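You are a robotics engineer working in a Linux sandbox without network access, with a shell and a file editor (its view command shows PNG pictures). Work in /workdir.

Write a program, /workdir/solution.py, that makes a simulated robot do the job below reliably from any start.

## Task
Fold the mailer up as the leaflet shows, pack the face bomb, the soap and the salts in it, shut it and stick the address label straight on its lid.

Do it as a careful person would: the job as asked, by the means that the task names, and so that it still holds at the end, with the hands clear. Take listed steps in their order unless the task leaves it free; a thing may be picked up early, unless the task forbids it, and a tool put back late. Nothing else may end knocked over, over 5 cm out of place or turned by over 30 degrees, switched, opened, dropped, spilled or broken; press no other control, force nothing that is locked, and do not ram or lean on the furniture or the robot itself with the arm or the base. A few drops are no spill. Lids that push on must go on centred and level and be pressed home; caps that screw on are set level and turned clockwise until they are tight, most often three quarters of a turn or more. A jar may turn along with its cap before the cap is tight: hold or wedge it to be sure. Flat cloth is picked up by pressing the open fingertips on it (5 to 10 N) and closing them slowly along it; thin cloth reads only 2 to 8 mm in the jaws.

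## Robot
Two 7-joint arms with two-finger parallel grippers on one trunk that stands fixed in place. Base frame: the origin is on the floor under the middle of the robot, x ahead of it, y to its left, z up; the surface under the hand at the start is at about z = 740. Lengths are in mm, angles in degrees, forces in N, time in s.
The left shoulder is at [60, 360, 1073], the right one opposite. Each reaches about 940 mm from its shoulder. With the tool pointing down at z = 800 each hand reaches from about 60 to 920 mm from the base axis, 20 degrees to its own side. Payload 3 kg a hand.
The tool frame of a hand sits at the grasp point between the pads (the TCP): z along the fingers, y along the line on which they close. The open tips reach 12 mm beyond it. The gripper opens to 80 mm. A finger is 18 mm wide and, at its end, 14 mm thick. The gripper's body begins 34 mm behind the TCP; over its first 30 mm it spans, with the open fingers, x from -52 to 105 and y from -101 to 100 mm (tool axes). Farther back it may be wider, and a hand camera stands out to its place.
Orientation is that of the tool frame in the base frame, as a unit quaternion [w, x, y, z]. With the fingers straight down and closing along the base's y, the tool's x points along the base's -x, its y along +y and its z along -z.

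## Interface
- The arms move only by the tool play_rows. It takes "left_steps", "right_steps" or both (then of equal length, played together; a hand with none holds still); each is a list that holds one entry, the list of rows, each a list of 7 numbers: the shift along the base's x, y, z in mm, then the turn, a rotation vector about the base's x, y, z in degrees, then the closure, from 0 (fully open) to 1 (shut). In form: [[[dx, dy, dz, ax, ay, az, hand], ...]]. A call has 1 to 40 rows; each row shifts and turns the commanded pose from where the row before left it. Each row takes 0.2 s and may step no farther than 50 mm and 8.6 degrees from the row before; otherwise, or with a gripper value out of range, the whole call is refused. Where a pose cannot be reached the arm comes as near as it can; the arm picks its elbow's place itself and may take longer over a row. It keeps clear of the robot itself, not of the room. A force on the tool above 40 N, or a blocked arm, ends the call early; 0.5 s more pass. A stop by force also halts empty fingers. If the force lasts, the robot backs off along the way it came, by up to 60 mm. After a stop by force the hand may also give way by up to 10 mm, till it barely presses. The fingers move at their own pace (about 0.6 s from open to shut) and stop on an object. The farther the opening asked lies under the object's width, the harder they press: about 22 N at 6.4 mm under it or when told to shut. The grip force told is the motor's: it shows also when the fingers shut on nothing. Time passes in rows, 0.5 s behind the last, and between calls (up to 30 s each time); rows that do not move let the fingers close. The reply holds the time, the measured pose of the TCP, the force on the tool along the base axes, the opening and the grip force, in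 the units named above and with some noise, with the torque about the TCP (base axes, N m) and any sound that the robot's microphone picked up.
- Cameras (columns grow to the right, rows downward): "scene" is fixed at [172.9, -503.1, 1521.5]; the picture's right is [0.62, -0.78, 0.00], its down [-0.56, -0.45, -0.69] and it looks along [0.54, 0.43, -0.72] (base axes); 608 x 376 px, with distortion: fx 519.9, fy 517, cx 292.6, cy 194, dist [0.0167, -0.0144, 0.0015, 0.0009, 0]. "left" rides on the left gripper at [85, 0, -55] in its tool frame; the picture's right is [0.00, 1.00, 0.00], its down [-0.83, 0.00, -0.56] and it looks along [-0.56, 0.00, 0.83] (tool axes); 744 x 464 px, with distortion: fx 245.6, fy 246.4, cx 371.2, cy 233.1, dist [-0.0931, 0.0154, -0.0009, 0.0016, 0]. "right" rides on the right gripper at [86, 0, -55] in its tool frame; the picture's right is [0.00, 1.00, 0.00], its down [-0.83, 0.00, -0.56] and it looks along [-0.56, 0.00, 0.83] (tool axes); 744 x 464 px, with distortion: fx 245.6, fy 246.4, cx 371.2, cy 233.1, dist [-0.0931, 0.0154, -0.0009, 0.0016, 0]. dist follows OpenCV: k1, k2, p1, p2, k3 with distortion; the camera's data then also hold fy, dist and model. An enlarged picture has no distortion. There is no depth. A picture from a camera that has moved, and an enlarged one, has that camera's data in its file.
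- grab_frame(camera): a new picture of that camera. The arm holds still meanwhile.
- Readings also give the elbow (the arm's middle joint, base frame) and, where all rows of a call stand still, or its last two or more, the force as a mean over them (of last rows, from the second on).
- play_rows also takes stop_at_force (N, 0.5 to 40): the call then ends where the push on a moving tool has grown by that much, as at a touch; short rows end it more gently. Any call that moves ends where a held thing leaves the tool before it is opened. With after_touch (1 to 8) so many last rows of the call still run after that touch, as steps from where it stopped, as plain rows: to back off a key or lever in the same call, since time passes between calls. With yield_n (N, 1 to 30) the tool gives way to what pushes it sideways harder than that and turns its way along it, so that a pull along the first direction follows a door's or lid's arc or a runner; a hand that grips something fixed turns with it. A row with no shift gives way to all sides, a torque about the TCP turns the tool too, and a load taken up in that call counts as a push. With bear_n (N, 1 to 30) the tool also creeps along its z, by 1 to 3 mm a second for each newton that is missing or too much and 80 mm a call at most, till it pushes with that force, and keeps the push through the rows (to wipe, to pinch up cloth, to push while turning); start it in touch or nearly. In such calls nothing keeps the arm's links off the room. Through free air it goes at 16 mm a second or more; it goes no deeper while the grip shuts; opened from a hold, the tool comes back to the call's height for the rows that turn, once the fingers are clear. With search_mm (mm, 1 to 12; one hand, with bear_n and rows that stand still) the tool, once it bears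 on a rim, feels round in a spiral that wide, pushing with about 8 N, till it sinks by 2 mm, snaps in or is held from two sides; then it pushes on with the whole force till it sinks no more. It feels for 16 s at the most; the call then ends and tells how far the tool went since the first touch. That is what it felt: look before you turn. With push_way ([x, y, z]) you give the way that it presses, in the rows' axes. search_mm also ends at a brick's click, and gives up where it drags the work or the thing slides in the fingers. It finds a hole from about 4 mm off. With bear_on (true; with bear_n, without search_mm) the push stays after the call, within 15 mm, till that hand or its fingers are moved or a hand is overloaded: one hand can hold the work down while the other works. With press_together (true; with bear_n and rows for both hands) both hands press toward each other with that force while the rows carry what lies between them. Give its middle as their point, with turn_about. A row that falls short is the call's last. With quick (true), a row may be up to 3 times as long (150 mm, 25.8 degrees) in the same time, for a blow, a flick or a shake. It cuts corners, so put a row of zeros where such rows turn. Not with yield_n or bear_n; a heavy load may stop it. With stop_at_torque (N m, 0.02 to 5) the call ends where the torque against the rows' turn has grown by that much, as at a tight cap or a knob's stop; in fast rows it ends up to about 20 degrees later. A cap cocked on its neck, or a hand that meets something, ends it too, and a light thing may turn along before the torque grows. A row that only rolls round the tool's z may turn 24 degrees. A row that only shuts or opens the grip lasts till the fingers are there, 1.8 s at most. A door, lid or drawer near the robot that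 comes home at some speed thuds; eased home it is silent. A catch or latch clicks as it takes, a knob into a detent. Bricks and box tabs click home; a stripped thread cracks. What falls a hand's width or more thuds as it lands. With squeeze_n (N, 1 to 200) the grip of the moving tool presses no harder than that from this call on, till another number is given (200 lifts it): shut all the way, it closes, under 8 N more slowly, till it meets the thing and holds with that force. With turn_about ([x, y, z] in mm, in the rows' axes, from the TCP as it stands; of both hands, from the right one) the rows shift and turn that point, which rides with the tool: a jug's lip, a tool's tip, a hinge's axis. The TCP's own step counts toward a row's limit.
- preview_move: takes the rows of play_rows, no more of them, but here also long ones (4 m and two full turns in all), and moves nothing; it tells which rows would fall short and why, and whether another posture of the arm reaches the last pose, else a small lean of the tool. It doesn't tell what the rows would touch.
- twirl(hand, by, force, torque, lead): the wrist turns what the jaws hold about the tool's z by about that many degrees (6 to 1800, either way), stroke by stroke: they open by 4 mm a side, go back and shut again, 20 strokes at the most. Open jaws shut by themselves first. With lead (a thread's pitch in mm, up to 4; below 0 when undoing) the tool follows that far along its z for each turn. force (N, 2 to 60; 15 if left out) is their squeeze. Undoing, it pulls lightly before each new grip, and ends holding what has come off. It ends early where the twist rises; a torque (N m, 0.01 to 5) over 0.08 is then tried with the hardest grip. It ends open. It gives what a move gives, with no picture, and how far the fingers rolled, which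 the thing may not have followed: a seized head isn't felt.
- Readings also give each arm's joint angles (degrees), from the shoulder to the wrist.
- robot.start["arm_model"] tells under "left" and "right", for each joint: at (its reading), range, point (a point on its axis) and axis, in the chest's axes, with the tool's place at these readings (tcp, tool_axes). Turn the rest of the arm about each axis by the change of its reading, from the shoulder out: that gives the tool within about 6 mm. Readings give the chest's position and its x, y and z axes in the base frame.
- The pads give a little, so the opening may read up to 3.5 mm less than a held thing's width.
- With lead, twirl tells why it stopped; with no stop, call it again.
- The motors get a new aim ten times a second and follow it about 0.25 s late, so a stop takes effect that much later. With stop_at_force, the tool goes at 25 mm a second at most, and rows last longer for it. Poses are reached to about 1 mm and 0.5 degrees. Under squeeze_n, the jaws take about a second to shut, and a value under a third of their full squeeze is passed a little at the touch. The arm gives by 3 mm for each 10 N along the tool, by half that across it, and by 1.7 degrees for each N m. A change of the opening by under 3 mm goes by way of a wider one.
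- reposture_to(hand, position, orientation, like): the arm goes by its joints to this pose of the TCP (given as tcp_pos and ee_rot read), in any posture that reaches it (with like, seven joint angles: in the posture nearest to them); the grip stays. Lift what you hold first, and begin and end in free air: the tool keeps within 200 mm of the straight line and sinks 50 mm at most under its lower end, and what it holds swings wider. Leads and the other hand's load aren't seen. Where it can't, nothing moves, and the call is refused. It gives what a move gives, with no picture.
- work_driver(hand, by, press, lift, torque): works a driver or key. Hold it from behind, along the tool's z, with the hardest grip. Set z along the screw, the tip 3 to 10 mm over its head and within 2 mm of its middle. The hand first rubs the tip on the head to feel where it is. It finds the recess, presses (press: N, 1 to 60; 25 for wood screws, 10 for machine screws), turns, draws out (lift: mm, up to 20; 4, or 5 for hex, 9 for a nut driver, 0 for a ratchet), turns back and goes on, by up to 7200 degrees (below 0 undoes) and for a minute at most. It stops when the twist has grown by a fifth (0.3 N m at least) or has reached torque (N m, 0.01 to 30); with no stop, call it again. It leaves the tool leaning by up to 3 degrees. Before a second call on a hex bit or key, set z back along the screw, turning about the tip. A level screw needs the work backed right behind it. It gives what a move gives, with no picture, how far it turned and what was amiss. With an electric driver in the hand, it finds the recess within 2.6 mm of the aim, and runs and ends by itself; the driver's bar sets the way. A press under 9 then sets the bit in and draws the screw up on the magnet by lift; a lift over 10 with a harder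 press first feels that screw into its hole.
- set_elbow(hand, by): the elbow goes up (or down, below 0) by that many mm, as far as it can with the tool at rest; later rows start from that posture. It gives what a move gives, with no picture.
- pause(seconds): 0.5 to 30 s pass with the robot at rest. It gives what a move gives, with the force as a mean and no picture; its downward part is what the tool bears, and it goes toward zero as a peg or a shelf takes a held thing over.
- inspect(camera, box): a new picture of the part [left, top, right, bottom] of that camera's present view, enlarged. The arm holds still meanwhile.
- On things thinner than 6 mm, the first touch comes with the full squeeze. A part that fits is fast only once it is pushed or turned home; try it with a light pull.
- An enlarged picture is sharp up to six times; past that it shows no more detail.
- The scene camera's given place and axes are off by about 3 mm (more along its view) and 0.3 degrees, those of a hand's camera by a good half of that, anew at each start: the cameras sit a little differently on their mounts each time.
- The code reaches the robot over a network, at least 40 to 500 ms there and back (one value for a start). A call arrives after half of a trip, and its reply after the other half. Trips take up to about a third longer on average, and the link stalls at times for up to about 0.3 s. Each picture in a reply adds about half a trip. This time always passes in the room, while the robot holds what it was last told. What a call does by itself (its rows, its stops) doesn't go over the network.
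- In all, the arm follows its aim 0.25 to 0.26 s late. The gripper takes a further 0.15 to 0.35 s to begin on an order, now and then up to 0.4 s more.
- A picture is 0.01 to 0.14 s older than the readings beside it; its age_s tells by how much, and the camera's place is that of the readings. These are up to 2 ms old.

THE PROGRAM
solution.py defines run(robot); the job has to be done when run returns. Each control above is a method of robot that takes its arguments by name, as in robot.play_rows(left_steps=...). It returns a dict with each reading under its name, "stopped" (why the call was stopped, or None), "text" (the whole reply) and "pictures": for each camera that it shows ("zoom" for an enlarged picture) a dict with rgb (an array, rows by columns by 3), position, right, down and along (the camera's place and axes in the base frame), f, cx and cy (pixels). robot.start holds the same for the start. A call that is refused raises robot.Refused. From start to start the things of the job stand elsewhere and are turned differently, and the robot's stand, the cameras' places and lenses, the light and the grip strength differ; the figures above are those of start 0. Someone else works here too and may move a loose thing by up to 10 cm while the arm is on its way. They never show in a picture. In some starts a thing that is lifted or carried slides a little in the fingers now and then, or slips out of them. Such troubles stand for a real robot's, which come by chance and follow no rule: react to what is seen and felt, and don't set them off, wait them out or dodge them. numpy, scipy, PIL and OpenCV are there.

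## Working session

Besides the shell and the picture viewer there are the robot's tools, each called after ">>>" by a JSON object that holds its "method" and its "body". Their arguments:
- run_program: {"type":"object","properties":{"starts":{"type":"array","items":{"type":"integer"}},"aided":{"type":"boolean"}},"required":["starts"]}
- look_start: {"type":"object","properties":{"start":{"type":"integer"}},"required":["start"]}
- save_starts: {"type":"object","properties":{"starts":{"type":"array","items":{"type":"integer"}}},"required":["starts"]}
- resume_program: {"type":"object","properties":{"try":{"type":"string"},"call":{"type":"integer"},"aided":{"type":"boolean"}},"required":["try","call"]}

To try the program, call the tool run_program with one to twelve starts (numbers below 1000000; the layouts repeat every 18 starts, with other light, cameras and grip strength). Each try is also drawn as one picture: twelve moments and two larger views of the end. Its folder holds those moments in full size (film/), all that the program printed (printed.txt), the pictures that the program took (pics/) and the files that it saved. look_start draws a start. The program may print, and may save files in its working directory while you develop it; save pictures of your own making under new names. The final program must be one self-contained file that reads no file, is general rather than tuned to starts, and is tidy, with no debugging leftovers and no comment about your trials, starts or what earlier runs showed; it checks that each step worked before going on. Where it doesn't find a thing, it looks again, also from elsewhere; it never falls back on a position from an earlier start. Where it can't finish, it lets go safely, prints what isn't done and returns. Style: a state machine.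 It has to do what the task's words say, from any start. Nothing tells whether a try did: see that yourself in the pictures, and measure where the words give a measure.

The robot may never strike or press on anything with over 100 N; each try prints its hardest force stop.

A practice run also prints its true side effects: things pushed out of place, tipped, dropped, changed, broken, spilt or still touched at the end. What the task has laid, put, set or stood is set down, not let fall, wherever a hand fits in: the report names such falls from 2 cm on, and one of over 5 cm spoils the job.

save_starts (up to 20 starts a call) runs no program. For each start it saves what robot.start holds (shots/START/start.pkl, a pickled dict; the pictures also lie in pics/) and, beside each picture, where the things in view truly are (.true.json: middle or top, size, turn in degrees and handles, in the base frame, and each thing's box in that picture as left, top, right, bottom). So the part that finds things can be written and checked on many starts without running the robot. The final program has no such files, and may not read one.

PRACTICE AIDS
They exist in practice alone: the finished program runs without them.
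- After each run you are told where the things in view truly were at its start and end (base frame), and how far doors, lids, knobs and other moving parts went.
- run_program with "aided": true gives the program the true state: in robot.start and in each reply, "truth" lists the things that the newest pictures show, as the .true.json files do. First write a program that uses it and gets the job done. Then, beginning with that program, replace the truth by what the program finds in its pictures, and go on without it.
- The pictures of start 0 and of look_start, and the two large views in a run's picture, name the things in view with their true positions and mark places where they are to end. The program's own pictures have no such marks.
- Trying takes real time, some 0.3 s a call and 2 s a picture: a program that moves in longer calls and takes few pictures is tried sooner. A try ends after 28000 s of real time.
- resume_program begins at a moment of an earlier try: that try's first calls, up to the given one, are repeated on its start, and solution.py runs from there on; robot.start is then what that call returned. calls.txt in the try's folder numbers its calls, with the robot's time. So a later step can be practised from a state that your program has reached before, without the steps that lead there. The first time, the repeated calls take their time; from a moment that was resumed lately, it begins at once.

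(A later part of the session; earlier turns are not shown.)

>>> {"method": "run_program", "body": {"starts": [212,301,302,303,304,305,306,307,308,309,310,311], "aided": true}}

```text
start 212: the program ran to its end; ended at 939 s after 415 calls; force stops 0; side effects: none; picture: runs/088_start212/film.png
truly, at the start (base frame, mm): mailer middle [690.0, -65.0, 741.0], turned 91.0 degrees; face bomb middle [635.0, 222.0, 756.0], turned -29.0 degrees; mailer inside top [686.0, -65.0, 743.0], turned 91.0 degrees; soap middle [594.0, 296.0, 754.0], turned 29.0 degrees; salts middle [553.0, 371.0, 755.0], turned 29.0 degrees; address label middle [636.0, -426.0, 815.0], turned -115.0 degrees; mailer left back ear middle [610.0, -185.0, 741.0], turned to 0.0 degrees (shut 90.0, open 0.0); mailer left lid wing middle [527.0, -175.0, 741.0], turned to 0.0 degrees (shut 90.0, open 0.0); mailer left wall top middle [692.0, -225.0, 741.0], turned to 0.0 degrees (shut 90.0, open 0.0); mailer left outer wall middle [692.0, -192.0, 741.0], turned to -0.0 degrees (shut 90.0, open 0.0); mailer left inner wall middle [693.0, -257.0, 741.0], turned to 0.0 degrees (shut 90.0, open 0.0); mailer back wall middle [607.0, -66.0, 741.0], turned to -0.0 degrees (shut 90.0, open 0.0); mailer lid middle [526.0, -67.0, 741.0], turned to -0.0 degrees (shut 90.0, open 0.0); mailer left front ear middle [773.0, -183.0, 741.0], turned to -0.0 degrees (shut 90.0, open 0.0); label feeder middle [675.0, -445.0, 777.0], turned -115.0 degrees; mailer tuck flap middle [448.0, -68.0, 741.0], turned to -0.0 degrees (shut 90.0, open 0.0)
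truly, at the end (base frame, mm): address label middle [547.0, -126.0, 799.0], turned -100.0 degrees; mailer left wall top middle [560.0, -36.0, 800.0], turned to 86.3 degrees (shut 90.0, open 0.0); mailer right wall top middle [527.0, -224.0, 800.0], turned to 86.9 degrees (shut 90.0, open 0.0); mailer left front ear middle [528.0, -30.0, 771.0], turned to 89.4 degrees (shut 90.0, open 0.0); mailer right front ear middle [495.0, -218.0, 771.0], turned to 89.4 degrees (shut 90.0, open 0.0); mailer left lid wing middle [559.0, -46.0, 776.0], turned to 93.7 degrees (shut 90.0, open 0.0); mailer right lid wing middle [529.0, -215.0, 776.0], turned to 92.3 degrees (shut 90.0, open 0.0); mailer left outer wall middle [561.0, -33.0, 771.0], turned to 89.5 degrees (shut 90.0, open 0.0); mailer left inner wall middle [559.0, -40.0, 771.0], turned to 93.0 degrees (shut 90.0, open 0.0); mailer right outer wall middle [527.0, -227.0, 771.0], turned to 89.5 degrees (shut 90.0, open 0.0); mailer right inner wall middle [528.0, -220.0, 771.0], turned to 92.4 degrees (shut 90.0, open 0.0); mailer lid middle [544.0, -130.0, 797.0], turned to 91.2 degrees (shut 90.0, open 0.0); mailer front wall middle [488.0, -120.0, 770.0], turned to 85.6 degrees (shut 90.0, open 0.0); mailer tuck flap middle [493.0, -121.0, 769.0], turned to 88.2 degrees (shut 90.0, open 0.0); mailer back wall middle [596.0, -139.0, 771.0], turned to 91.3 degrees (shut 90.0, open 0.0); label feeder middle [675.0, -445.0, 777.0], turned -115.0 degrees
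truly, parts that move: mailer left back ear turns from 90 (shut) to 0 (open) degrees: 0 at the start, -25 to 151.5 on the way, 89.5 at the end; mailer left lid wing turns from 90 (shut) to 0 (open) degrees: 0 at the start, 0 to 160.6 on the way, 93.7 at the end; mailer left wall top turns from 90 (shut) to 0 (open) degrees: 0 at the start, -0.9 to 88.1 on the way, 86.3 at the end; mailer left outer wall turns from 90 (shut) to 0 (open) degrees: -0 at the start, -0.1 to 90.5 on the way, 89.5 at the end; mailer left inner wall turns from 90 (shut) to 0 (open) degrees: 0 at the start, 0 to 109.9 on the way, 93 at the end; mailer back wall turns from 90 (shut) to 0 (open) degrees: -0 at the start, -0.1 to 146.6 on the way, 91.3 at the end; mailer lid turns from 90 (shut) to 0 (open) degrees: -0 at the start, -32.2 to 91.2 on the way, 91.2 at the end; mailer left front ear turns from 90 (shut) to 0 (open) degrees: -0 at the start, -26.4 to 154.6 on the way, 89.4 at the end

start 301: the program ran to its end; ended at 1090 s after 410 calls; force stops 0; side effects: none; picture: runs/088_start301/film.png
truly, at the start (base frame, mm): mailer middle [521.0, -144.0, 741.0], turned -61.0 degrees; face bomb middle [479.0, 166.0, 756.0], turned -75.0 degrees; mailer inside top [525.0, -142.0, 743.0], turned -61.0 degrees; soap middle [503.0, 247.0, 754.0], turned -17.0 degrees; salts middle [527.0, 329.0, 755.0], turned -17.0 degrees; address label middle [539.0, -500.0, 815.0], turned -55.0 degrees; order pan middle [503.0, 247.0, 745.0], turned -17.0 degrees; red air hose middle [691.0, 400.0, 751.0]; blue air hose middle [726.0, 405.0, 755.0]; red hose plug middle [822.0, 310.0, 785.0], turned -90.0 degrees; blue hose plug middle [822.0, 365.0, 785.0], turned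 -90.0 degrees; mailer right wall top middle [598.0, -284.0, 741.0], turned to 0.0 degrees (shut 90.0, open 0.0); mailer right inner wall middle [613.0, -312.0, 741.0], turned to 0.0 degrees (shut 90.0, open 0.0); mailer right outer wall middle [582.0, -256.0, 741.0], turned to -0.0 degrees (shut 90.0, open 0.0); mailer right back ear middle [650.0, -209.0, 741.0], turned to 0.0 degrees (shut 90.0, open 0.0); mailer right front ear middle [506.0, -287.0, 741.0], turned to -0.0 degrees (shut 90.0, open 0.0)
truly, at the end (base frame, mm): address label middle [543.0, -129.0, 799.0], turned -103.0 degrees; mailer right wall top middle [525.0, -224.0, 800.0], turned to 86.4 degrees (shut 90.0, open 0.0); mailer left wall top middle [566.0, -38.0, 800.0], turned to 86.1 degrees (shut 90.0, open 0.0); mailer right front ear middle [493.0, -217.0, 771.0], turned to 89.4 degrees (shut 90.0, open 0.0); mailer left front ear middle [534.0, -31.0, 771.0], turned to 89.4 degrees (shut 90.0, open 0.0); mailer right lid wing middle [529.0, -216.0, 776.0], turned to 92.5 degrees (shut 90.0, open 0.0); mailer left lid wing middle [565.0, -48.0, 776.0], turned to 94.0 degrees (shut 90.0, open 0.0); mailer right outer wall middle [524.0, -228.0, 771.0], turned to 89.5 degrees (shut 90.0, open 0.0); mailer left outer wall middle [566.0, -35.0, 771.0], turned to 89.5 degrees (shut 90.0, open 0.0); mailer right inner wall middle [526.0, -221.0, 771.0], turned to 92.9 degrees (shut 90.0, open 0.0); mailer left inner wall middle [565.0, -42.0, 771.0], turned to 93.2 degrees (shut 90.0, open 0.0); mailer lid middle [547.0, -132.0, 797.0], turned to 92.6 degrees (shut 90.0, open 0.0); mailer front wall middle [490.0, -119.0, 770.0], turned to 85.3 degrees (shut 90.0, open 0.0); mailer tuck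 flap middle [496.0, -120.0, 769.0], turned to 86.7 degrees (shut 90.0, open 0.0); mailer back wall middle [598.0, -143.0, 771.0], turned to 89.9 degrees (shut 90.0, open 0.0); label feeder middle [574.0, -475.0, 777.0], turned -55.0 degrees
truly, parts that move: mailer right wall top turns from 90 (shut) to 0 (open) degrees: 0 at the start, 0 to 94.9 on the way, 86.4 at the end; mailer right inner wall turns from 90 (shut) to 0 (open) degrees: 0 at the start, 0 to 109.5 on the way, 92.9 at the end; mailer right outer wall turns from 90 (shut) to 0 (open) degrees: -0 at the start, -0 to 90.4 on the way, 89.5 at the end; mailer right back ear turns from 90 (shut) to 0 (open) degrees: 0 at the start, -11.4 to 146.1 on the way, 89.5 at the end; mailer right front ear turns from 90 (shut) to 0 (open) degrees: -0 at the start, -19.6 to 155.1 on the way, 89.4 at the end; mailer back wall turns from 90 (shut) to 0 (open) degrees: -0 at the start, -0 to 146.8 on the way, 89.9 at the end; mailer lid turns from 90 (shut) to 0 (open) degrees: -0 at the start, -33.2 to 92.6 on the way, 92.6 at the end; mailer right lid wing turns from 90 (shut) to 0 (open) degrees: 0 at the start, 0 to 158.2 on the way, 92.5 at the end

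start 302: the program ran to its end; ended at 970 s after 412 calls; force stops 0; side effects: none; picture: runs/088_start302/film.png
truly, at the start (base frame, mm): mailer middle [690.0, -65.0, 741.0], turned 91.0 degrees; face bomb middle [635.0, 222.0, 756.0], turned -29.0 degrees; mailer inside top [686.0, -65.0, 743.0], turned 91.0 degrees; soap middle [594.0, 297.0, 754.0], turned 29.0 degrees; salts middle [552.0, 371.0, 755.0], turned 29.0 degrees; address label middle [636.0, -426.0, 815.0], turned -115.0 degrees; order pan middle [594.0, 297.0, 745.0], turned 29.0 degrees; mailer left lid wing middle [527.0, -175.0, 741.0], turned to 0.0 degrees (shut 90.0, open 0.0); mailer left back ear middle [610.0, -184.0, 741.0], turned to 0.0 degrees (shut 90.0, open 0.0); mailer lid middle [526.0, -67.0, 741.0], turned to -0.0 degrees (shut 90.0, open 0.0); mailer left wall top middle [692.0, -225.0, 741.0], turned to 0.0 degrees (shut 90.0, open 0.0); mailer left outer wall middle [692.0, -192.0, 741.0], turned to -0.0 degrees (shut 90.0, open 0.0); mailer left inner wall middle [693.0, -256.0, 741.0], turned to 0.0 degrees (shut 90.0, open 0.0); mailer back wall middle [607.0, -66.0, 741.0], turned to -0.0 degrees (shut 90.0, open 0.0); mailer tuck flap middle [448.0, -68.0, 741.0], turned to -0.0 degrees (shut 90.0, open 0.0); mailer right inner wall middle [688.0, 127.0, 741.0], turned to 0.0 degrees (shut 90.0, open 0.0)
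truly, at the end (base frame, mm): address label middle [548.0, -123.0, 799.0], turned -103.0 degrees; mailer right wall top middle [526.0, -217.0, 800.0], turned to 86.3 degrees (shut 90.0, open 0.0); mailer left wall top middle [567.0, -31.0, 800.0], turned to 86.9 degrees (shut 90.0, open 0.0); mailer right front ear middle [494.0, -210.0, 771.0], turned to 89.4 degrees (shut 90.0, open 0.0); mailer left front ear middle [535.0, -24.0, 771.0], turned to 89.4 degrees (shut 90.0, open 0.0); mailer right lid wing middle [528.0, -208.0, 776.0], turned to 93.0 degrees (shut 90.0, open 0.0); mailer left lid wing middle [565.0, -41.0, 776.0], turned to 93.6 degrees (shut 90.0, open 0.0); mailer right outer wall middle [525.0, -221.0, 771.0], turned to 89.5 degrees (shut 90.0, open 0.0); mailer left outer wall middle [567.0, -28.0, 771.0], turned to 89.5 degrees (shut 90.0, open 0.0); mailer right inner wall middle [526.0, -214.0, 771.0], turned to 93.0 degrees (shut 90.0, open 0.0); mailer left inner wall middle [566.0, -35.0, 771.0], turned to 92.4 degrees (shut 90.0, open 0.0); mailer lid middle [546.0, -124.0, 797.0], turned to 91.3 degrees (shut 90.0, open 0.0); mailer front wall middle [491.0, -112.0, 770.0], turned to 85.5 degrees (shut 90.0, open 0.0); mailer tuck flap middle [496.0, -113.0, 769.0], turned to 88.1 degrees (shut 90.0, open 0.0); mailer back wall middle [598.0, -136.0, 771.0], turned to 91.2 degrees (shut 90.0, open 0.0); order pan middle [594.0, 297.0, 745.0], turned 29.0 degrees
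truly, parts that move: mailer left lid wing turns from 90 (shut) to 0 (open) degrees: 0 at the start, 0 to 160.6 on the way, 93.6 at the end; mailer left back ear turns from 90 (shut) to 0 (open) degrees: 0 at the start, -25.2 to 151.5 on the way, 89.5 at the end; mailer lid turns from 90 (shut) to 0 (open) degrees: -0 at the start, -32.1 to 91.3 on the way, 91.3 at the end; mailer left wall top turns from 90 (shut) to 0 (open) degrees: 0 at the start, -0.8 to 94.6 on the way, 86.9 at the end; mailer left outer wall turns from 90 (shut) to 0 (open) degrees: -0 at the start, -0.1 to 90.5 on the way, 89.5 at the end; mailer left inner wall turns from 90 (shut) to 0 (open) degrees: 0 at the start, 0 to 109.5 on the way, 92.4 at the end; mailer back wall turns from 90 (shut) to 0 (open) degrees: -0 at the start, -0.1 to 146.7 on the way, 91.2 at the end; mailer tuck flap turns from 90 (shut) to 0 (open) degrees: -0 at the start, -0 to 111.4 on the way, 88.1 at the end

start 303: the program ran to its end; ended at 915 s after 405 calls; force stops 0; side effects: none; picture: runs/088_start303/film.png
truly, at the start (base frame, mm): mailer middle [611.0, 29.0, 741.0], turned 151.0 degrees; face bomb middle [425.0, 352.0, 756.0], turned -163.0 degrees; mailer inside top [609.0, 25.0, 743.0], turned 151.0 degrees; soap middle [507.0, 329.0, 754.0], turned -105.0 degrees; salts middle [589.0, 307.0, 755.0], turned -105.0 degrees; address label middle [565.0, -329.0, 815.0], turned -121.0 degrees; mailer lid middle [531.0, -114.0, 741.0], turned to -0.0 degrees (shut 90.0, open 0.0); mailer tuck flap middle [493.0, -182.0, 741.0], turned to -0.0 degrees (shut 90.0, open 0.0); mailer left lid wing middle [625.0, -168.0, 741.0], turned to 0.0 degrees (shut 90.0, open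 0.0); mailer back wall middle [571.0, -44.0, 741.0], turned to -0.0 degrees (shut 90.0, open 0.0); mailer right lid wing middle [436.0, -62.0, 741.0], turned to 0.0 degrees (shut 90.0, open 0.0); mailer left back ear middle [675.0, -100.0, 741.0], turned to 0.0 degrees (shut 90.0, open 0.0); label feeder middle [601.0, -351.0, 777.0], turned -121.0 degrees; mailer right back ear middle [468.0, 16.0, 741.0], turned to 0.0 degrees (shut 90.0, open 0.0); order pan middle [507.0, 329.0, 745.0], turned -105.0 degrees; mailer left outer wall middle [723.0, -34.0, 741.0], turned to -0.0 degrees (shut 90.0, open 0.0)
truly, at the end (base frame, mm): address label middle [539.0, -17.0, 799.0], turned -96.0 degrees; mailer left wall top middle [546.0, 80.0, 800.0], turned to 86.4 degrees (shut 90.0, open 0.0); mailer right wall top middle [528.0, -109.0, 800.0], turned to 86.4 degrees (shut 90.0, open 0.0); mailer left front ear middle [514.0, 83.0, 771.0], turned to 89.4 degrees (shut 90.0, open 0.0); mailer right front ear middle [496.0, -106.0, 771.0], turned to 89.4 degrees (shut 90.0, open 0.0); mailer left lid wing middle [546.0, 71.0, 776.0], turned to 93.6 degrees (shut 90.0, open 0.0); mailer right lid wing middle [530.0, -100.0, 776.0], turned to 92.4 degrees (shut 90.0, open 0.0); mailer left outer wall middle [547.0, 83.0, 771.0], turned to 89.5 degrees (shut 90.0, open 0.0); mailer right outer wall middle [528.0, -113.0, 771.0], turned to 89.5 degrees (shut 90.0, open 0.0); mailer left inner wall middle [546.0, 76.0, 771.0], turned to 92.8 degrees (shut 90.0, open 0.0); mailer right inner wall middle [528.0, -106.0, 771.0], turned to 92.9 degrees (shut 90.0, open 0.0); mailer lid middle [538.0, -15.0, 797.0], turned to 91.3 degrees (shut 90.0, open 0.0); mailer front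 wall middle [481.0, -9.0, 770.0], turned to 85.7 degrees (shut 90.0, open 0.0); mailer tuck flap middle [486.0, -10.0, 769.0], turned to 88.2 degrees (shut 90.0, open 0.0); mailer back wall middle [590.0, -20.0, 771.0], turned to 91.2 degrees (shut 90.0, open 0.0); order pan middle [507.0, 329.0, 745.0], turned -105.0 degrees
truly, parts that move: mailer lid turns from 90 (shut) to 0 (open) degrees: -0 at the start, -32.4 to 91.3 on the way, 91.3 at the end; mailer tuck flap turns from 90 (shut) to 0 (open) degrees: -0 at the start, -1 to 113.7 on the way, 88.2 at the end; mailer left lid wing turns from 90 (shut) to 0 (open) degrees: 0 at the start, 0 to 160.5 on the way, 93.6 at the end; mailer back wall turns from 90 (shut) to 0 (open) degrees: -0 at the start, -0.1 to 146.5 on the way, 91.2 at the end; mailer right lid wing turns from 90 (shut) to 0 (open) degrees: 0 at the start, 0 to 159.1 on the way, 92.4 at the end; mailer left back ear turns from 90 (shut) to 0 (open) degrees: 0 at the start, -24.4 to 150.5 on the way, 89.5 at the end; mailer right back ear turns from 90 (shut) to 0 (open) degrees: 0 at the start, -10.9 to 143.9 on the way, 89.5 at the end; mailer left outer wall turns from 90 (shut) to 0 (open) degrees: -0 at the start, -0 to 90.4 on the way, 89.5 at the end

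start 304: the program ran to its end; ended at 987 s after 414 calls; force stops 0; side effects: none; picture: runs/088_start304/film.png
truly, at the start (base frame, mm): mailer middle [684.0, 9.0, 741.0], turned 92.0 degrees; face bomb middle [810.0, 278.0, 756.0], turned 23.0 degrees; mailer inside top [680.0, 9.0, 743.0], turned 92.0 degrees; soap middle [725.0, 290.0, 754.0], turned 81.0 degrees; salts middle [641.0, 303.0, 755.0], turned 81.0 degrees; address label middle [626.0, -350.0, 815.0], turned -111.0 degrees; mailer left lid wing middle [523.0, -105.0, 741.0], turned to 0.0 degrees (shut 90.0, open 0.0); order pan middle [725.0, 290.0, 745.0], turned 81.0 degrees; mailer left back ear middle [607.0, -113.0, 741.0], turned to 0.0 degrees (shut 90.0, open 0.0); mailer right inner wall middle [677.0, 201.0, 741.0], turned to 0.0 degrees (shut 90.0, open 0.0); mailer lid middle [519.0, 3.0, 741.0], turned to -0.0 degrees (shut 90.0, open 0.0); mailer tuck flap middle [442.0, 0.0, 741.0], turned to -0.0 degrees (shut 90.0, open 0.0); red air hose middle [741.0, 500.0, 751.0]; mailer right wall top middle [678.0, 169.0, 741.0], turned to 0.0 degrees (shut 90.0, open 0.0); mailer back wall middle [601.0, 6.0, 741.0], turned to -0.0 degrees (shut 90.0, open 0.0); mailer right back ear middle [598.0, 125.0, 741.0], turned to 0.0 degrees (shut 90.0, open 0.0)
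truly, at the end (base frame, mm): mailer middle [538.0, -14.0, 741.0], turned -95.0 degrees; address label middle [539.0, -15.0, 799.0], turned -95.0 degrees; mailer right wall top middle [531.0, -109.0, 800.0], turned to 86.2 degrees (shut 90.0, open 0.0); mailer left wall top middle [546.0, 81.0, 800.0], turned to 86.3 degrees (shut 90.0, open 0.0); mailer right front ear middle [498.0, -106.0, 771.0], turned to 89.4 degrees (shut 90.0, open 0.0); mailer left front ear middle [514.0, 83.0, 771.0], turned to 89.4 degrees (shut 90.0, open 0.0); mailer right lid wing middle [533.0, -100.0, 776.0], turned to 92.4 degrees (shut 90.0, open 0.0); mailer left lid wing middle [547.0, 72.0, 776.0], turned to 92.2 degrees (shut 90.0, open 0.0); mailer right outer wall middle [530.0, -112.0, 771.0], turned to 89.5 degrees (shut 90.0, open 0.0); mailer left outer wall middle [546.0, 84.0, 771.0], turned to 89.5 degrees (shut 90.0, open 0.0); mailer right inner wall middle [531.0, -105.0, 771.0], turned to 93.1 degrees (shut 90.0, open 0.0); mailer left inner wall middle [546.0, 77.0, 771.0], turned to 93.0 degrees (shut 90.0, open 0.0); mailer lid middle [539.0, -14.0, 797.0], turned to 92.2 degrees (shut 90.0, open 0.0); mailer front wall middle [482.0, -9.0, 770.0], turned to 85.5 degrees (shut 90.0, open 0.0); mailer tuck flap middle [487.0, -10.0, 769.0], turned to 87.2 degrees (shut 90.0, open 0.0); mailer back wall middle [592.0, -18.0, 771.0], turned to 90.4 degrees (shut 90.0, open 0.0)
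truly, parts that move: mailer left lid wing turns from 90 (shut) to 0 (open) degrees: 0 at the start, 0 to 157.8 on the way, 92.2 at the end; mailer left back ear turns from 90 (shut) to 0 (open) degrees: 0 at the start, -24.3 to 146.7 on the way, 89.5 at the end; mailer right inner wall turns from 90 (shut) to 0 (open) degrees: 0 at the start, 0 to 109.5 on the way, 93.1 at the end; mailer lid turns from 90 (shut) to 0 (open) degrees: -0 at the start, -32.2 to 92.3 on the way, 92.2 at the end; mailer tuck flap turns from 90 (shut) to 0 (open) degrees: -0 at the start, -0 to 109.9 on the way, 87.2 at the end; mailer right wall top turns from 90 (shut) to 0 (open) degrees: 0 at the start, 0 to 94 on the way, 86.2 at the end; mailer back wall turns from 90 (shut) to 0 (open) degrees: -0 at the start, -0.1 to 146.4 on the way, 90.4 at the end; mailer right back ear turns from 90 (shut) to 0 (open) degrees: 0 at the start, -10.9 to 144.5 on the way, 89.5 at the end

start 305: the program ran to its end; ended at 864 s after 356 calls; force stops 1, the hardest at 40 N; side effects: none; picture: runs/088_start305/film.png
truly, at the start (base frame, mm): mailer middle [548.0, -18.0, 741.0], turned -97.0 degrees; face bomb middle [472.0, 265.0, 756.0], turned -139.0 degrees; mailer inside top [552.0, -18.0, 743.0], turned -97.0 degrees; soap middle [556.0, 279.0, 754.0], turned -81.0 degrees; salts middle [640.0, 292.0, 755.0], turned -81.0 degrees; address label middle [600.0, -459.0, 815.0], turned -70.0 degrees; mailer right back ear middle [616.0, -145.0, 741.0], turned to 0.0 degrees (shut 90.0, open 0.0); mailer right lid wing middle [700.0, -144.0, 741.0], turned to 0.0 degrees (shut 90.0, open 0.0); mailer right inner wall middle [526.0, -208.0, 741.0], turned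 to 0.0 degrees (shut 90.0, open 0.0); mailer right wall top middle [530.0, -176.0, 741.0], turned to 0.0 degrees (shut 90.0, open 0.0); mailer right outer wall middle [534.0, -144.0, 741.0], turned to -0.0 degrees (shut 90.0, open 0.0); label feeder middle [640.0, -444.0, 777.0], turned -70.0 degrees; order pan middle [556.0, 279.0, 745.0], turned -81.0 degrees; mailer left inner wall middle [570.0, 173.0, 741.0], turned to 0.0 degrees (shut 90.0, open 0.0); mailer left front ear middle [481.0, 110.0, 741.0], turned to -0.0 degrees (shut 90.0, open 0.0); mailer left wall top middle [567.0, 141.0, 741.0], turned to 0.0 degrees (shut 90.0, open 0.0)
truly, at the end (base frame, mm): address label middle [543.0, -16.0, 799.0], turned -95.0 degrees; mailer left wall top middle [549.0, 80.0, 800.0], turned to 85.9 degrees (shut 90.0, open 0.0); mailer right wall top middle [533.0, -110.0, 800.0], turned to 88.1 degrees (shut 90.0, open 0.0); mailer right front ear middle [501.0, -107.0, 771.0], turned to 89.4 degrees (shut 90.0, open 0.0); mailer left front ear middle [517.0, 82.0, 771.0], turned to 89.4 degrees (shut 90.0, open 0.0); mailer left lid wing middle [549.0, 71.0, 776.0], turned to 90.1 degrees (shut 90.0, open 0.0); mailer right lid wing middle [535.0, -101.0, 776.0], turned to 93.4 degrees (shut 90.0, open 0.0); mailer right outer wall middle [533.0, -113.0, 771.0], turned to 89.5 degrees (shut 90.0, open 0.0); mailer left outer wall middle [550.0, 83.0, 771.0], turned to 89.5 degrees (shut 90.0, open 0.0); mailer left inner wall middle [549.0, 76.0, 772.0], turned to 93.4 degrees (shut 90.0, open 0.0); mailer right inner wall middle [534.0, -106.0, 771.0], turned to 91.2 degrees (shut 90.0, open 0.0); mailer lid middle [542.0, -15.0, 797.0], turned to 91.2 degrees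 (shut 90.0, open 0.0); mailer front wall middle [485.0, -11.0, 770.0], turned to 85.9 degrees (shut 90.0, open 0.0); mailer tuck flap middle [490.0, -11.0, 769.0], turned to 88.2 degrees (shut 90.0, open 0.0); order pan middle [556.0, 279.0, 745.0], turned -81.0 degrees; mailer back wall middle [594.0, -20.0, 771.0], turned to 91.3 degrees (shut 90.0, open 0.0)
truly, parts that move: mailer right back ear turns from 90 (shut) to 0 (open) degrees: 0 at the start, -11 to 146.3 on the way, 89.5 at the end; mailer right lid wing turns from 90 (shut) to 0 (open) degrees: 0 at the start, 0 to 160.2 on the way, 93.4 at the end; mailer right inner wall turns from 90 (shut) to 0 (open) degrees: 0 at the start, 0 to 103.1 on the way, 91.2 at the end; mailer right wall top turns from 90 (shut) to 0 (open) degrees: 0 at the start, 0 to 94.4 on the way, 88.1 at the end; mailer right outer wall turns from 90 (shut) to 0 (open) degrees: -0 at the start, -0 to 90.5 on the way, 89.5 at the end; mailer left inner wall turns from 90 (shut) to 0 (open) degrees: 0 at the start, 0 to 109.3 on the way, 93.4 at the end; mailer left front ear turns from 90 (shut) to 0 (open) degrees: -0 at the start, -27.9 to 153.4 on the way, 89.4 at the end; mailer left wall top turns from 90 (shut) to 0 (open) degrees: 0 at the start, -0.9 to 93.3 on the way, 85.9 at the end

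start 306: the program ran to its end; ended at 825 s after 371 calls; force stops 1, the hardest at 40 N; side effects: none; picture: runs/088_start306/film.png
truly, at the start (base frame, mm): mailer middle [547.0, -43.0, 741.0], turned -97.0 degrees; face bomb middle [840.0, 215.0, 756.0], turned 36.0 degrees; mailer inside top [551.0, -43.0, 743.0], turned -97.0 degrees; soap middle [755.0, 209.0, 754.0], turned 94.0 degrees; salts middle [670.0, 203.0, 755.0], turned 94.0 degrees; address label middle [653.0, -374.0, 815.0], turned -83.0 degrees; mailer right inner wall middle [525.0, -233.0, 741.0], turned to 0.0 degrees (shut 90.0, open 0.0); mailer right wall top middle [529.0, -202.0, 741.0], turned to 0.0 degrees (shut 90.0, open 0.0); mailer right outer wall middle [532.0, -170.0, 741.0], turned to -0.0 degrees (shut 90.0, open 0.0); mailer right back ear middle [614.0, -170.0, 741.0], turned to 0.0 degrees (shut 90.0, open 0.0); mailer right front ear middle [452.0, -152.0, 741.0], turned to -0.0 degrees (shut 90.0, open 0.0); mailer left inner wall middle [568.0, 147.0, 741.0], turned to 0.0 degrees (shut 90.0, open 0.0); mailer left front ear middle [479.0, 84.0, 741.0], turned to -0.0 degrees (shut 90.0, open 0.0); mailer left wall top middle [565.0, 116.0, 741.0], turned to 0.0 degrees (shut 90.0, open 0.0); mailer left outer wall middle [561.0, 84.0, 741.0], turned to -0.0 degrees (shut 90.0, open 0.0); mailer right lid wing middle [698.0, -169.0, 741.0], turned to 0.0 degrees (shut 90.0, open 0.0)
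truly, at the end (base frame, mm): address label middle [544.0, -95.0, 799.0], turned -101.0 degrees; mailer right wall top middle [522.0, -186.0, 800.0], turned to 88.2 degrees (shut 90.0, open 0.0); mailer left wall top middle [561.0, 1.0, 800.0], turned to 86.1 degrees (shut 90.0, open 0.0); mailer right front ear middle [491.0, -179.0, 771.0], turned to 89.4 degrees (shut 90.0, open 0.0); mailer left front ear middle [529.0, 7.0, 771.0], turned to 89.4 degrees (shut 90.0, open 0.0); mailer right lid wing middle [525.0, -178.0, 776.0], turned to 90.1 degrees (shut 90.0, open 0.0); mailer left lid wing middle [560.0, -8.0, 776.0], turned to 91.9 degrees (shut 90.0, open 0.0); mailer right outer wall middle [522.0, -189.0, 771.0], turned to 89.5 degrees (shut 90.0, open 0.0); mailer left outer wall middle [562.0, 4.0, 771.0], turned to 89.5 degrees (shut 90.0, open 0.0); mailer right inner wall middle [523.0, -182.0, 771.0], turned to 91.1 degrees (shut 90.0, open 0.0); mailer left inner wall middle [560.0, -3.0, 771.0], turned to 93.2 degrees (shut 90.0, open 0.0); mailer lid middle [542.0, -93.0, 797.0], turned to 91.3 degrees (shut 90.0, open 0.0); mailer front wall middle [487.0, -81.0, 770.0], turned to 85.6 degrees (shut 90.0, open 0.0); mailer tuck flap middle [491.0, -82.0, 769.0], turned to 88.1 degrees (shut 90.0, open 0.0); mailer back wall middle [594.0, -103.0, 771.0], turned to 91.2 degrees (shut 90.0, open 0.0); label feeder middle [696.0, -369.0, 777.0], turned -83.0 degrees
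truly, parts that move: mailer right inner wall turns from 90 (shut) to 0 (open) degrees: 0 at the start, 0 to 99.4 on the way, 91.1 at the end; mailer right wall top turns from 90 (shut) to 0 (open) degrees: 0 at the start, 0 to 97.7 on the way, 88.2 at the end; mailer right outer wall turns from 90 (shut) to 0 (open) degrees: -0 at the start, -0 to 90.4 on the way, 89.5 at the end; mailer right back ear turns from 90 (shut) to 0 (open) degrees: 0 at the start, -13 to 146.7 on the way, 89.5 at the end; mailer right front ear turns from 90 (shut) to 0 (open) degrees: -0 at the start, -27.9 to 152.6 on the way, 89.4 at the end; mailer left inner wall turns from 90 (shut) to 0 (open) degrees: 0 at the start, 0 to 110.9 on the way, 93.2 at the end; mailer left front ear turns from 90 (shut) to 0 (open) degrees: -0 at the start, -27.9 to 155.8 on the way, 89.4 at the end; mailer left wall top turns from 90 (shut) to 0 (open) degrees: 0 at the start, -0.8 to 97.7 on the way, 86.1 at the end

start 307: the program ran to its end; ended at 998 s after 410 calls; force stops 0; side effects: none; picture: runs/088_start307/film.png
truly, at the start (base frame, mm): mailer middle [658.0, 89.0, 741.0], turned 139.0 degrees; face bomb middle [532.0, 411.0, 756.0], turned -154.0 degrees; mailer inside top [655.0, 86.0, 743.0], turned 139.0 degrees; soap middle [617.0, 403.0, 754.0], turned -96.0 degrees; salts middle [701.0, 394.0, 755.0], turned -96.0 degrees; address label middle [618.0, -216.0, 815.0], turned -73.0 degrees; mailer tuck flap middle [498.0, -92.0, 741.0], turned to -0.0 degrees (shut 90.0, open 0.0); mailer lid middle [549.0, -34.0, 741.0], turned to -0.0 degrees (shut 90.0, open 0.0); mailer right lid wing middle [468.0, 37.0, 741.0], turned to 0.0 degrees (shut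 90.0, open 0.0); mailer back wall middle [603.0, 27.0, 741.0], turned to -0.0 degrees (shut 90.0, open 0.0); mailer right inner wall middle [514.0, 216.0, 741.0], turned to 0.0 degrees (shut 90.0, open 0.0); mailer left lid wing middle [630.0, -106.0, 741.0], turned to 0.0 degrees (shut 90.0, open 0.0); mailer right back ear middle [515.0, 107.0, 741.0], turned to 0.0 degrees (shut 90.0, open 0.0); mailer right wall top middle [538.0, 195.0, 741.0], turned to 0.0 degrees (shut 90.0, open 0.0); order pan middle [617.0, 403.0, 745.0], turned -96.0 degrees; label feeder middle [659.0, -203.0, 777.0], turned -73.0 degrees
truly, at the end (base frame, mm): address label middle [520.0, 25.0, 799.0], turned -96.0 degrees; mailer right wall top middle [508.0, -68.0, 800.0], turned to 86.6 degrees (shut 90.0, open 0.0); mailer left wall top middle [529.0, 122.0, 800.0], turned to 85.8 degrees (shut 90.0, open 0.0); mailer right front ear middle [476.0, -64.0, 771.0], turned to 89.4 degrees (shut 90.0, open 0.0); mailer left front ear middle [497.0, 125.0, 771.0], turned to 89.4 degrees (shut 90.0, open 0.0); mailer right lid wing middle [512.0, -58.0, 776.0], turned to 93.9 degrees (shut 90.0, open 0.0); mailer left lid wing middle [531.0, 112.0, 776.0], turned to 92.7 degrees (shut 90.0, open 0.0); mailer right outer wall middle [508.0, -71.0, 771.0], turned to 89.5 degrees (shut 90.0, open 0.0); mailer left outer wall middle [529.0, 125.0, 771.0], turned to 89.5 degrees (shut 90.0, open 0.0); mailer right inner wall middle [508.0, -64.0, 771.0], turned to 92.7 degrees (shut 90.0, open 0.0); mailer left inner wall middle [528.0, 118.0, 772.0], turned to 93.5 degrees (shut 90.0, open 0.0); mailer lid middle [521.0, 27.0, 797.0], turned to 93.2 degrees (shut 90.0, open 0.0); mailer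 front wall middle [463.0, 33.0, 770.0], turned to 85.6 degrees (shut 90.0, open 0.0); mailer tuck flap middle [468.0, 33.0, 769.0], turned to 86.0 degrees (shut 90.0, open 0.0); mailer back wall middle [572.0, 21.0, 771.0], turned to 89.3 degrees (shut 90.0, open 0.0); label feeder middle [659.0, -203.0, 777.0], turned -73.0 degrees
truly, parts that move: mailer tuck flap turns from 90 (shut) to 0 (open) degrees: -0 at the start, -0 to 106 on the way, 86 at the end; mailer lid turns from 90 (shut) to 0 (open) degrees: -0 at the start, -32.4 to 93.2 on the way, 93.2 at the end; mailer right lid wing turns from 90 (shut) to 0 (open) degrees: 0 at the start, 0 to 160.6 on the way, 93.9 at the end; mailer back wall turns from 90 (shut) to 0 (open) degrees: -0 at the start, -0.1 to 146.2 on the way, 89.3 at the end; mailer right inner wall turns from 90 (shut) to 0 (open) degrees: 0 at the start, 0 to 108.7 on the way, 92.7 at the end; mailer left lid wing turns from 90 (shut) to 0 (open) degrees: 0 at the start, 0 to 158.9 on the way, 92.7 at the end; mailer right back ear turns from 90 (shut) to 0 (open) degrees: 0 at the start, -10.2 to 145.3 on the way, 89.5 at the end; mailer right wall top turns from 90 (shut) to 0 (open) degrees: 0 at the start, 0 to 93.9 on the way, 86.6 at the end

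start 308: the program ran to its end; ended at 844 s after 382 calls; force stops 1, the hardest at 40 N; side effects: none; picture: runs/088_start308/film.png
truly, at the start (base frame, mm): mailer middle [587.0, -70.0, 741.0], turned -89.0 degrees; face bomb middle [751.0, 298.0, 756.0], turned 121.0 degrees; mailer inside top [591.0, -70.0, 743.0], turned -89.0 degrees; soap middle [749.0, 213.0, 754.0], turned 179.0 degrees; salts middle [747.0, 128.0, 755.0], turned 179.0 degrees; address label middle [622.0, -423.0, 815.0], turned -57.0 degrees; mailer right inner wall middle [592.0, -262.0, 741.0], turned to 0.0 degrees (shut 90.0, open 0.0); mailer right wall top middle [591.0, -230.0, 741.0], turned to 0.0 degrees (shut 90.0, open 0.0); label feeder middle [658.0, -400.0, 777.0], turned -57.0 degrees; mailer right outer wall middle [590.0, -198.0, 741.0], turned to -0.0 degrees (shut 90.0, open 0.0); mailer right front ear middle [509.0, -191.0, 741.0], turned to -0.0 degrees (shut 90.0, open 0.0); mailer right back ear middle [672.0, -187.0, 741.0], turned to 0.0 degrees (shut 90.0, open 0.0); mailer left inner wall middle [582.0, 121.0, 741.0], turned to 0.0 degrees (shut 90.0, open 0.0); mailer left wall top middle [583.0, 89.0, 741.0], turned to 0.0 degrees (shut 90.0, open 0.0); mailer left front ear middle [502.0, 46.0, 741.0], turned to -0.0 degrees (shut 90.0, open 0.0); mailer right lid wing middle [755.0, -174.0, 741.0], turned to 0.0 degrees (shut 90.0, open 0.0)
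truly, at the end (base frame, mm): address label middle [545.0, -125.0, 799.0], turned -101.0 degrees; mailer right wall top middle [525.0, -216.0, 800.0], turned to 88.1 degrees (shut 90.0, open 0.0); mailer left wall top middle [560.0, -29.0, 800.0], turned to 85.6 degrees (shut 90.0, open 0.0); mailer right front ear middle [493.0, -210.0, 771.0], turned to 89.4 degrees (shut 90.0, open 0.0); mailer left front ear middle [528.0, -23.0, 771.0], turned to 89.4 degrees (shut 90.0, open 0.0); mailer right lid wing middle [527.0, -207.0, 776.0], turned to 91.2 degrees (shut 90.0, open 0.0); mailer left lid wing middle [559.0, -37.0, 776.0], turned to 89.2 degrees (shut 90.0, open 0.0); mailer right outer wall middle [524.0, -219.0, 771.0], turned to 89.5 degrees (shut 90.0, open 0.0); mailer left outer wall middle [561.0, -25.0, 771.0], turned to 89.5 degrees (shut 90.0, open 0.0); mailer right inner wall middle [525.0, -212.0, 771.0], turned to 91.2 degrees (shut 90.0, open 0.0); mailer left inner wall middle [560.0, -32.0, 772.0], turned to 93.7 degrees (shut 90.0, open 0.0); mailer lid middle [543.0, -122.0, 797.0], turned to 91.2 degrees (shut 90.0, open 0.0); mailer front wall middle [487.0, -112.0, 770.0], turned to 85.4 degrees (shut 90.0, open 0.0); mailer tuck flap middle [492.0, -113.0, 769.0], turned to 88.2 degrees (shut 90.0, open 0.0); mailer back wall middle [595.0, -132.0, 771.0], turned to 91.3 degrees (shut 90.0, open 0.0); label feeder middle [658.0, -400.0, 777.0], turned -57.0 degrees
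truly, parts that move: mailer right inner wall turns from 90 (shut) to 0 (open) degrees: 0 at the start, 0 to 99.5 on the way, 91.2 at the end; mailer right wall top turns from 90 (shut) to 0 (open) degrees: 0 at the start, 0 to 93.5 on the way, 88.1 at the end; mailer right outer wall turns from 90 (shut) to 0 (open) degrees: -0 at the start, -0 to 90.4 on the way, 89.5 at the end; mailer right front ear turns from 90 (shut) to 0 (open) degrees: -0 at the start, -21.6 to 154.7 on the way, 89.4 at the end; mailer right back ear turns from 90 (shut) to 0 (open) degrees: 0 at the start, -11.2 to 146.1 on the way, 89.5 at the end; mailer left inner wall turns from 90 (shut) to 0 (open) degrees: 0 at the start, 0 to 109.1 on the way, 93.7 at the end; mailer left wall top turns from 90 (shut) to 0 (open) degrees: 0 at the start, -0.9 to 93.3 on the way, 85.6 at the end; mailer left front ear turns from 90 (shut) to 0 (open) degrees: -0 at the start, -21.6 to 153.7 on the way, 89.4 at the end

start 309: the program ran to its end; ended at 874 s after 389 calls; force stops 0; side effects: none; picture: runs/088_start309/film.png
truly, at the start (base frame, mm): mailer middle [588.0, -59.0, 741.0], turned -57.0 degrees; face bomb middle [619.0, 423.0, 756.0], turned 99.0 degrees; mailer inside top [591.0, -56.0, 743.0], turned -57.0 degrees; soap middle [586.0, 345.0, 754.0], turned 157.0 degrees; salts middle [552.0, 267.0, 755.0], turned 157.0 degrees; address label middle [654.0, -380.0, 815.0], turned -117.0 degrees; mailer right outer wall middle [658.0, -165.0, 741.0], turned to -0.0 degrees (shut 90.0, open 0.0); mailer right back ear middle [721.0, -113.0, 741.0], turned to 0.0 degrees (shut 90.0, open 0.0); mailer right wall top middle [676.0, -192.0, 741.0],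 turned to 0.0 degrees (shut 90.0, open 0.0); mailer right inner wall middle [693.0, -219.0, 741.0], turned to 0.0 degrees (shut 90.0, open 0.0); mailer back wall middle [658.0, -13.0, 741.0], turned to -0.0 degrees (shut 90.0, open 0.0); mailer right front ear middle [585.0, -203.0, 741.0], turned to -0.0 degrees (shut 90.0, open 0.0); mailer right lid wing middle [785.0, -58.0, 741.0], turned to 0.0 degrees (shut 90.0, open 0.0); order pan middle [586.0, 345.0, 745.0], turned 157.0 degrees; mailer front wall middle [519.0, -104.0, 741.0], turned to 0.0 degrees (shut 90.0, open 0.0); mailer lid middle [725.0, 32.0, 741.0], turned to -0.0 degrees (shut 90.0, open 0.0)
truly, at the end (base frame, mm): address label middle [536.0, -37.0, 799.0], turned -97.0 degrees; mailer right wall top middle [523.0, -129.0, 800.0], turned to 86.1 degrees (shut 90.0, open 0.0); mailer left wall top middle [546.0, 60.0, 800.0], turned to 86.0 degrees (shut 90.0, open 0.0); mailer right front ear middle [491.0, -125.0, 771.0], turned to 89.4 degrees (shut 90.0, open 0.0); mailer left front ear middle [513.0, 64.0, 771.0], turned to 89.4 degrees (shut 90.0, open 0.0); mailer right lid wing middle [525.0, -121.0, 776.0], turned to 91.2 degrees (shut 90.0, open 0.0); mailer left lid wing middle [545.0, 50.0, 776.0], turned to 93.3 degrees (shut 90.0, open 0.0); mailer right outer wall middle [523.0, -133.0, 771.0], turned to 89.5 degrees (shut 90.0, open 0.0); mailer left outer wall middle [546.0, 63.0, 771.0], turned to 89.5 degrees (shut 90.0, open 0.0); mailer right inner wall middle [524.0, -125.0, 771.0], turned to 93.2 degrees (shut 90.0, open 0.0); mailer left inner wall middle [545.0, 56.0, 771.0], turned to 93.3 degrees (shut 90.0, open 0.0); mailer lid middle [535.0, -35.0, 797.0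], turned to 91.3 degrees (shut 90.0, open 0.0); mailer front wall middle [479.0, -28.0, 770.0], turned to 85.6 degrees (shut 90.0, open 0.0); mailer tuck flap middle [483.0, -29.0, 769.0], turned to 88.1 degrees (shut 90.0, open 0.0); mailer back wall middle [588.0, -41.0, 771.0], turned to 91.2 degrees (shut 90.0, open 0.0); order pan middle [586.0, 345.0, 745.0], turned 157.0 degrees
truly, parts that move: mailer right outer wall turns from 90 (shut) to 0 (open) degrees: -0 at the start, -0 to 90.5 on the way, 89.5 at the end; mailer right back ear turns from 90 (shut) to 0 (open) degrees: 0 at the start, -10 to 146.4 on the way, 89.5 at the end; mailer right wall top turns from 90 (shut) to 0 (open) degrees: 0 at the start, 0 to 92.4 on the way, 86.1 at the end; mailer right inner wall turns from 90 (shut) to 0 (open) degrees: 0 at the start, 0 to 109.1 on the way, 93.2 at the end; mailer back wall turns from 90 (shut) to 0 (open) degrees: -0 at the start, -0 to 146 on the way, 91.2 at the end; mailer right front ear turns from 90 (shut) to 0 (open) degrees: -0 at the start, -24.5 to 154.9 on the way, 89.4 at the end; mailer right lid wing turns from 90 (shut) to 0 (open) degrees: 0 at the start, 0 to 157.7 on the way, 91.2 at the end; mailer front wall turns from 90 (shut) to 0 (open) degrees: 0 at the start, 0 to 145.1 on the way, 85.6 at the end

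start 310: the program ran to its end; ended at 870 s after 356 calls; force stops 0; side effects: none; picture: runs/088_start310/film.png
truly, at the start (base frame, mm): mailer middle [578.0, -73.0, 741.0], turned -105.0 degrees; face bomb middle [866.0, 281.0, 756.0], turned 34.0 degrees; mailer inside top [581.0, -74.0, 743.0], turned -105.0 degrees; soap middle [781.0, 278.0, 754.0], turned 92.0 degrees; salts middle [696.0, 275.0, 755.0], turned 92.0 degrees; address label middle [679.0, -375.0, 815.0], turned -57.0 degrees; mailer right outer wall middle [544.0, -196.0, 741.0], turned to -0.0 degrees (shut 90.0, open 0.0); mailer right front ear middle [468.0, -166.0, 741.0], turned to -0.0 degrees (shut 90.0, open 0.0); mailer right wall top middle [536.0, -227.0, 741.0], turned to 0.0 degrees (shut 90.0, open 0.0); mailer front wall middle [498.0, -51.0, 741.0], turned to 0.0 degrees (shut 90.0, open 0.0); mailer right inner wall middle [527.0, -258.0, 741.0], turned to 0.0 degrees (shut 90.0, open 0.0); mailer right back ear middle [625.0, -209.0, 741.0], turned to 0.0 degrees (shut 90.0, open 0.0); mailer back wall middle [658.0, -95.0, 741.0], turned to -0.0 degrees (shut 90.0, open 0.0); mailer right lid wing middle [709.0, -221.0, 741.0], turned to 0.0 degrees (shut 90.0, open 0.0); mailer lid middle [736.0, -116.0, 741.0], turned to -0.0 degrees (shut 90.0, open 0.0); mailer left front ear middle [530.0, 63.0, 741.0], turned to -0.0 degrees (shut 90.0, open 0.0)
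truly, at the end (base frame, mm): address label middle [539.0, -18.0, 799.0], turned -93.0 degrees; mailer left wall top middle [545.0, 79.0, 800.0], turned to 87.3 degrees (shut 90.0, open 0.0); mailer right wall top middle [533.0, -111.0, 800.0], turned to 86.3 degrees (shut 90.0, open 0.0); mailer left front ear middle [513.0, 81.0, 771.0], turned to 89.4 degrees (shut 90.0, open 0.0); mailer right front ear middle [501.0, -109.0, 771.0], turned to 89.4 degrees (shut 90.0, open 0.0); mailer left lid wing middle [547.0, 70.0, 776.0], turned to 91.6 degrees (shut 90.0, open 0.0); mailer left outer wall middle [545.0, 82.0, 771.0], turned to 89.5 degrees (shut 90.0, open 0.0); mailer right lid wing middle [536.0, -103.0, 776.0], turned to 91.3 degrees (shut 90.0, open 0.0); mailer left inner wall middle [545.0, 75.0, 771.0], turned to 92.0 degrees (shut 90.0, open 0.0); mailer right outer wall middle [533.0, -115.0, 771.0], turned to 89.5 degrees (shut 90.0, open 0.0); mailer right inner wall middle [533.0, -107.0, 771.0], turned to 92.9 degrees (shut 90.0, open 0.0); mailer lid middle [541.0, -16.0, 797.0], turned to 92.6 degrees (shut 90.0, open 0.0); mailer front wall middle [483.0, -13.0, 770.0], turned to 85.6 degrees (shut 90.0, open 0.0); mailer tuck flap middle [488.0, -13.0, 769.0], turned to 86.6 degrees (shut 90.0, open 0.0); mailer back wall middle [593.0, -20.0, 771.0], turned to 89.9 degrees (shut 90.0, open 0.0); label feeder middle [715.0, -351.0, 777.0], turned -57.0 degrees
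truly, parts that move: mailer right outer wall turns from 90 (shut) to 0 (open) degrees: -0 at the start, -0 to 90.5 on the way, 89.5 at the end; mailer right front ear turns from 90 (shut) to 0 (open) degrees: -0 at the start, -25.9 to 152.4 on the way, 89.4 at the end; mailer right wall top turns from 90 (shut) to 0 (open) degrees: 0 at the start, 0 to 94.2 on the way, 86.3 at the end; mailer front wall turns from 90 (shut) to 0 (open) degrees: 0 at the start, 0 to 145.6 on the way, 85.6 at the end; mailer right inner wall turns from 90 (shut) to 0 (open) degrees: 0 at the start, 0 to 106.4 on the way, 92.9 at the end; mailer right back ear turns from 90 (shut) to 0 (open) degrees: 0 at the start, -11.4 to 147.4 on the way, 89.5 at the end; mailer back wall turns from 90 (shut) to 0 (open) degrees: -0 at the start, -0 to 146.7 on the way, 89.9 at the end; mailer right lid wing turns from 90 (shut) to 0 (open) degrees: 0 at the start, 0 to 156.6 on the way, 91.3 at the end

start 311: the program ran to its end; ended at 835 s after 368 calls; force stops 0; side effects: none; picture: runs/088_start311/film.png
truly, at the start (base frame, mm): mailer middle [599.0, -133.0, 741.0], turned -102.0 degrees; face bomb middle [751.0, 243.0, 756.0], turned 43.0 degrees; mailer inside top [603.0, -134.0, 743.0], turned -102.0 degrees; soap middle [667.0, 227.0, 754.0], turned 101.0 degrees; salts middle [584.0, 211.0, 755.0], turned 101.0 degrees; address label middle [693.0, -411.0, 815.0], turned -75.0 degrees; order pan middle [667.0, 227.0, 745.0], turned 101.0 degrees; mailer right front ear middle [494.0, -231.0, 741.0], turned to -0.0 degrees (shut 90.0, open 0.0); mailer right outer wall middle [571.0, -257.0, 741.0], turned to -0.0 degrees (shut 90.0, open 0.0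); mailer right wall top middle [565.0, -289.0, 741.0], turned to 0.0 degrees (shut 90.0, open 0.0); mailer front wall middle [518.0, -115.0, 741.0], turned to 0.0 degrees (shut 90.0, open 0.0); mailer right inner wall middle [558.0, -320.0, 741.0], turned to 0.0 degrees (shut 90.0, open 0.0); mailer left inner wall middle [640.0, 54.0, 741.0], turned to 0.0 degrees (shut 90.0, open 0.0); mailer right back ear middle [653.0, -266.0, 741.0], turned to 0.0 degrees (shut 90.0, open 0.0); red air hose middle [791.0, 450.0, 751.0]; mailer back wall middle [680.0, -151.0, 741.0], turned to -0.0 degrees (shut 90.0, open 0.0)
truly, at the end (base frame, mm): address label middle [545.0, -82.0, 799.0], turned -97.0 degrees; mailer left wall top middle [554.0, 15.0, 800.0], turned to 86.6 degrees (shut 90.0, open 0.0); mailer right wall top middle [530.0, -174.0, 800.0], turned to 85.5 degrees (shut 90.0, open 0.0); mailer left front ear middle [522.0, 19.0, 771.0], turned to 89.4 degrees (shut 90.0, open 0.0); mailer right front ear middle [498.0, -169.0, 771.0], turned to 89.4 degrees (shut 90.0, open 0.0); mailer left lid wing middle [554.0, 6.0, 776.0], turned to 93.2 degrees (shut 90.0, open 0.0); mailer left outer wall middle [555.0, 19.0, 771.0], turned to 89.5 degrees (shut 90.0, open 0.0); mailer left inner wall middle [554.0, 11.0, 771.0], turned to 92.7 degrees (shut 90.0, open 0.0); mailer right lid wing middle [532.0, -164.0, 776.0], turned to 93.3 degrees (shut 90.0, open 0.0); mailer right outer wall middle [530.0, -177.0, 771.0], turned to 89.5 degrees (shut 90.0, open 0.0); mailer right inner wall middle [531.0, -170.0, 772.0], turned to 93.7 degrees (shut 90.0, open 0.0); mailer lid middle [542.0, -79.0, 797.0], turned to 91.3 degrees (shut 90.0, open 0.0); mailer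 front wall middle [486.0, -72.0, 770.0], turned to 85.6 degrees (shut 90.0, open 0.0); mailer tuck flap middle [491.0, -73.0, 769.0], turned to 88.1 degrees (shut 90.0, open 0.0); mailer back wall middle [595.0, -86.0, 771.0], turned to 91.2 degrees (shut 90.0, open 0.0); order pan middle [667.0, 227.0, 745.0], turned 101.0 degrees
truly, parts that move: mailer right front ear turns from 90 (shut) to 0 (open) degrees: -0 at the start, -26.9 to 153.9 on the way, 89.4 at the end; mailer right outer wall turns from 90 (shut) to 0 (open) degrees: -0 at the start, -0 to 90.5 on the way, 89.5 at the end; mailer right wall top turns from 90 (shut) to 0 (open) degrees: 0 at the start, 0 to 91.2 on the way, 85.5 at the end; mailer front wall turns from 90 (shut) to 0 (open) degrees: 0 at the start, 0 to 146 on the way, 85.6 at the end; mailer right inner wall turns from 90 (shut) to 0 (open) degrees: 0 at the start, 0 to 108.7 on the way, 93.7 at the end; mailer left inner wall turns from 90 (shut) to 0 (open) degrees: 0 at the start, 0 to 109.3 on the way, 92.7 at the end; mailer right back ear turns from 90 (shut) to 0 (open) degrees: 0 at the start, -10.6 to 146.4 on the way, 89.5 at the end; mailer back wall turns from 90 (shut) to 0 (open) degrees: -0 at the start, -0 to 146.4 on the way, 91.2 at the end
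```

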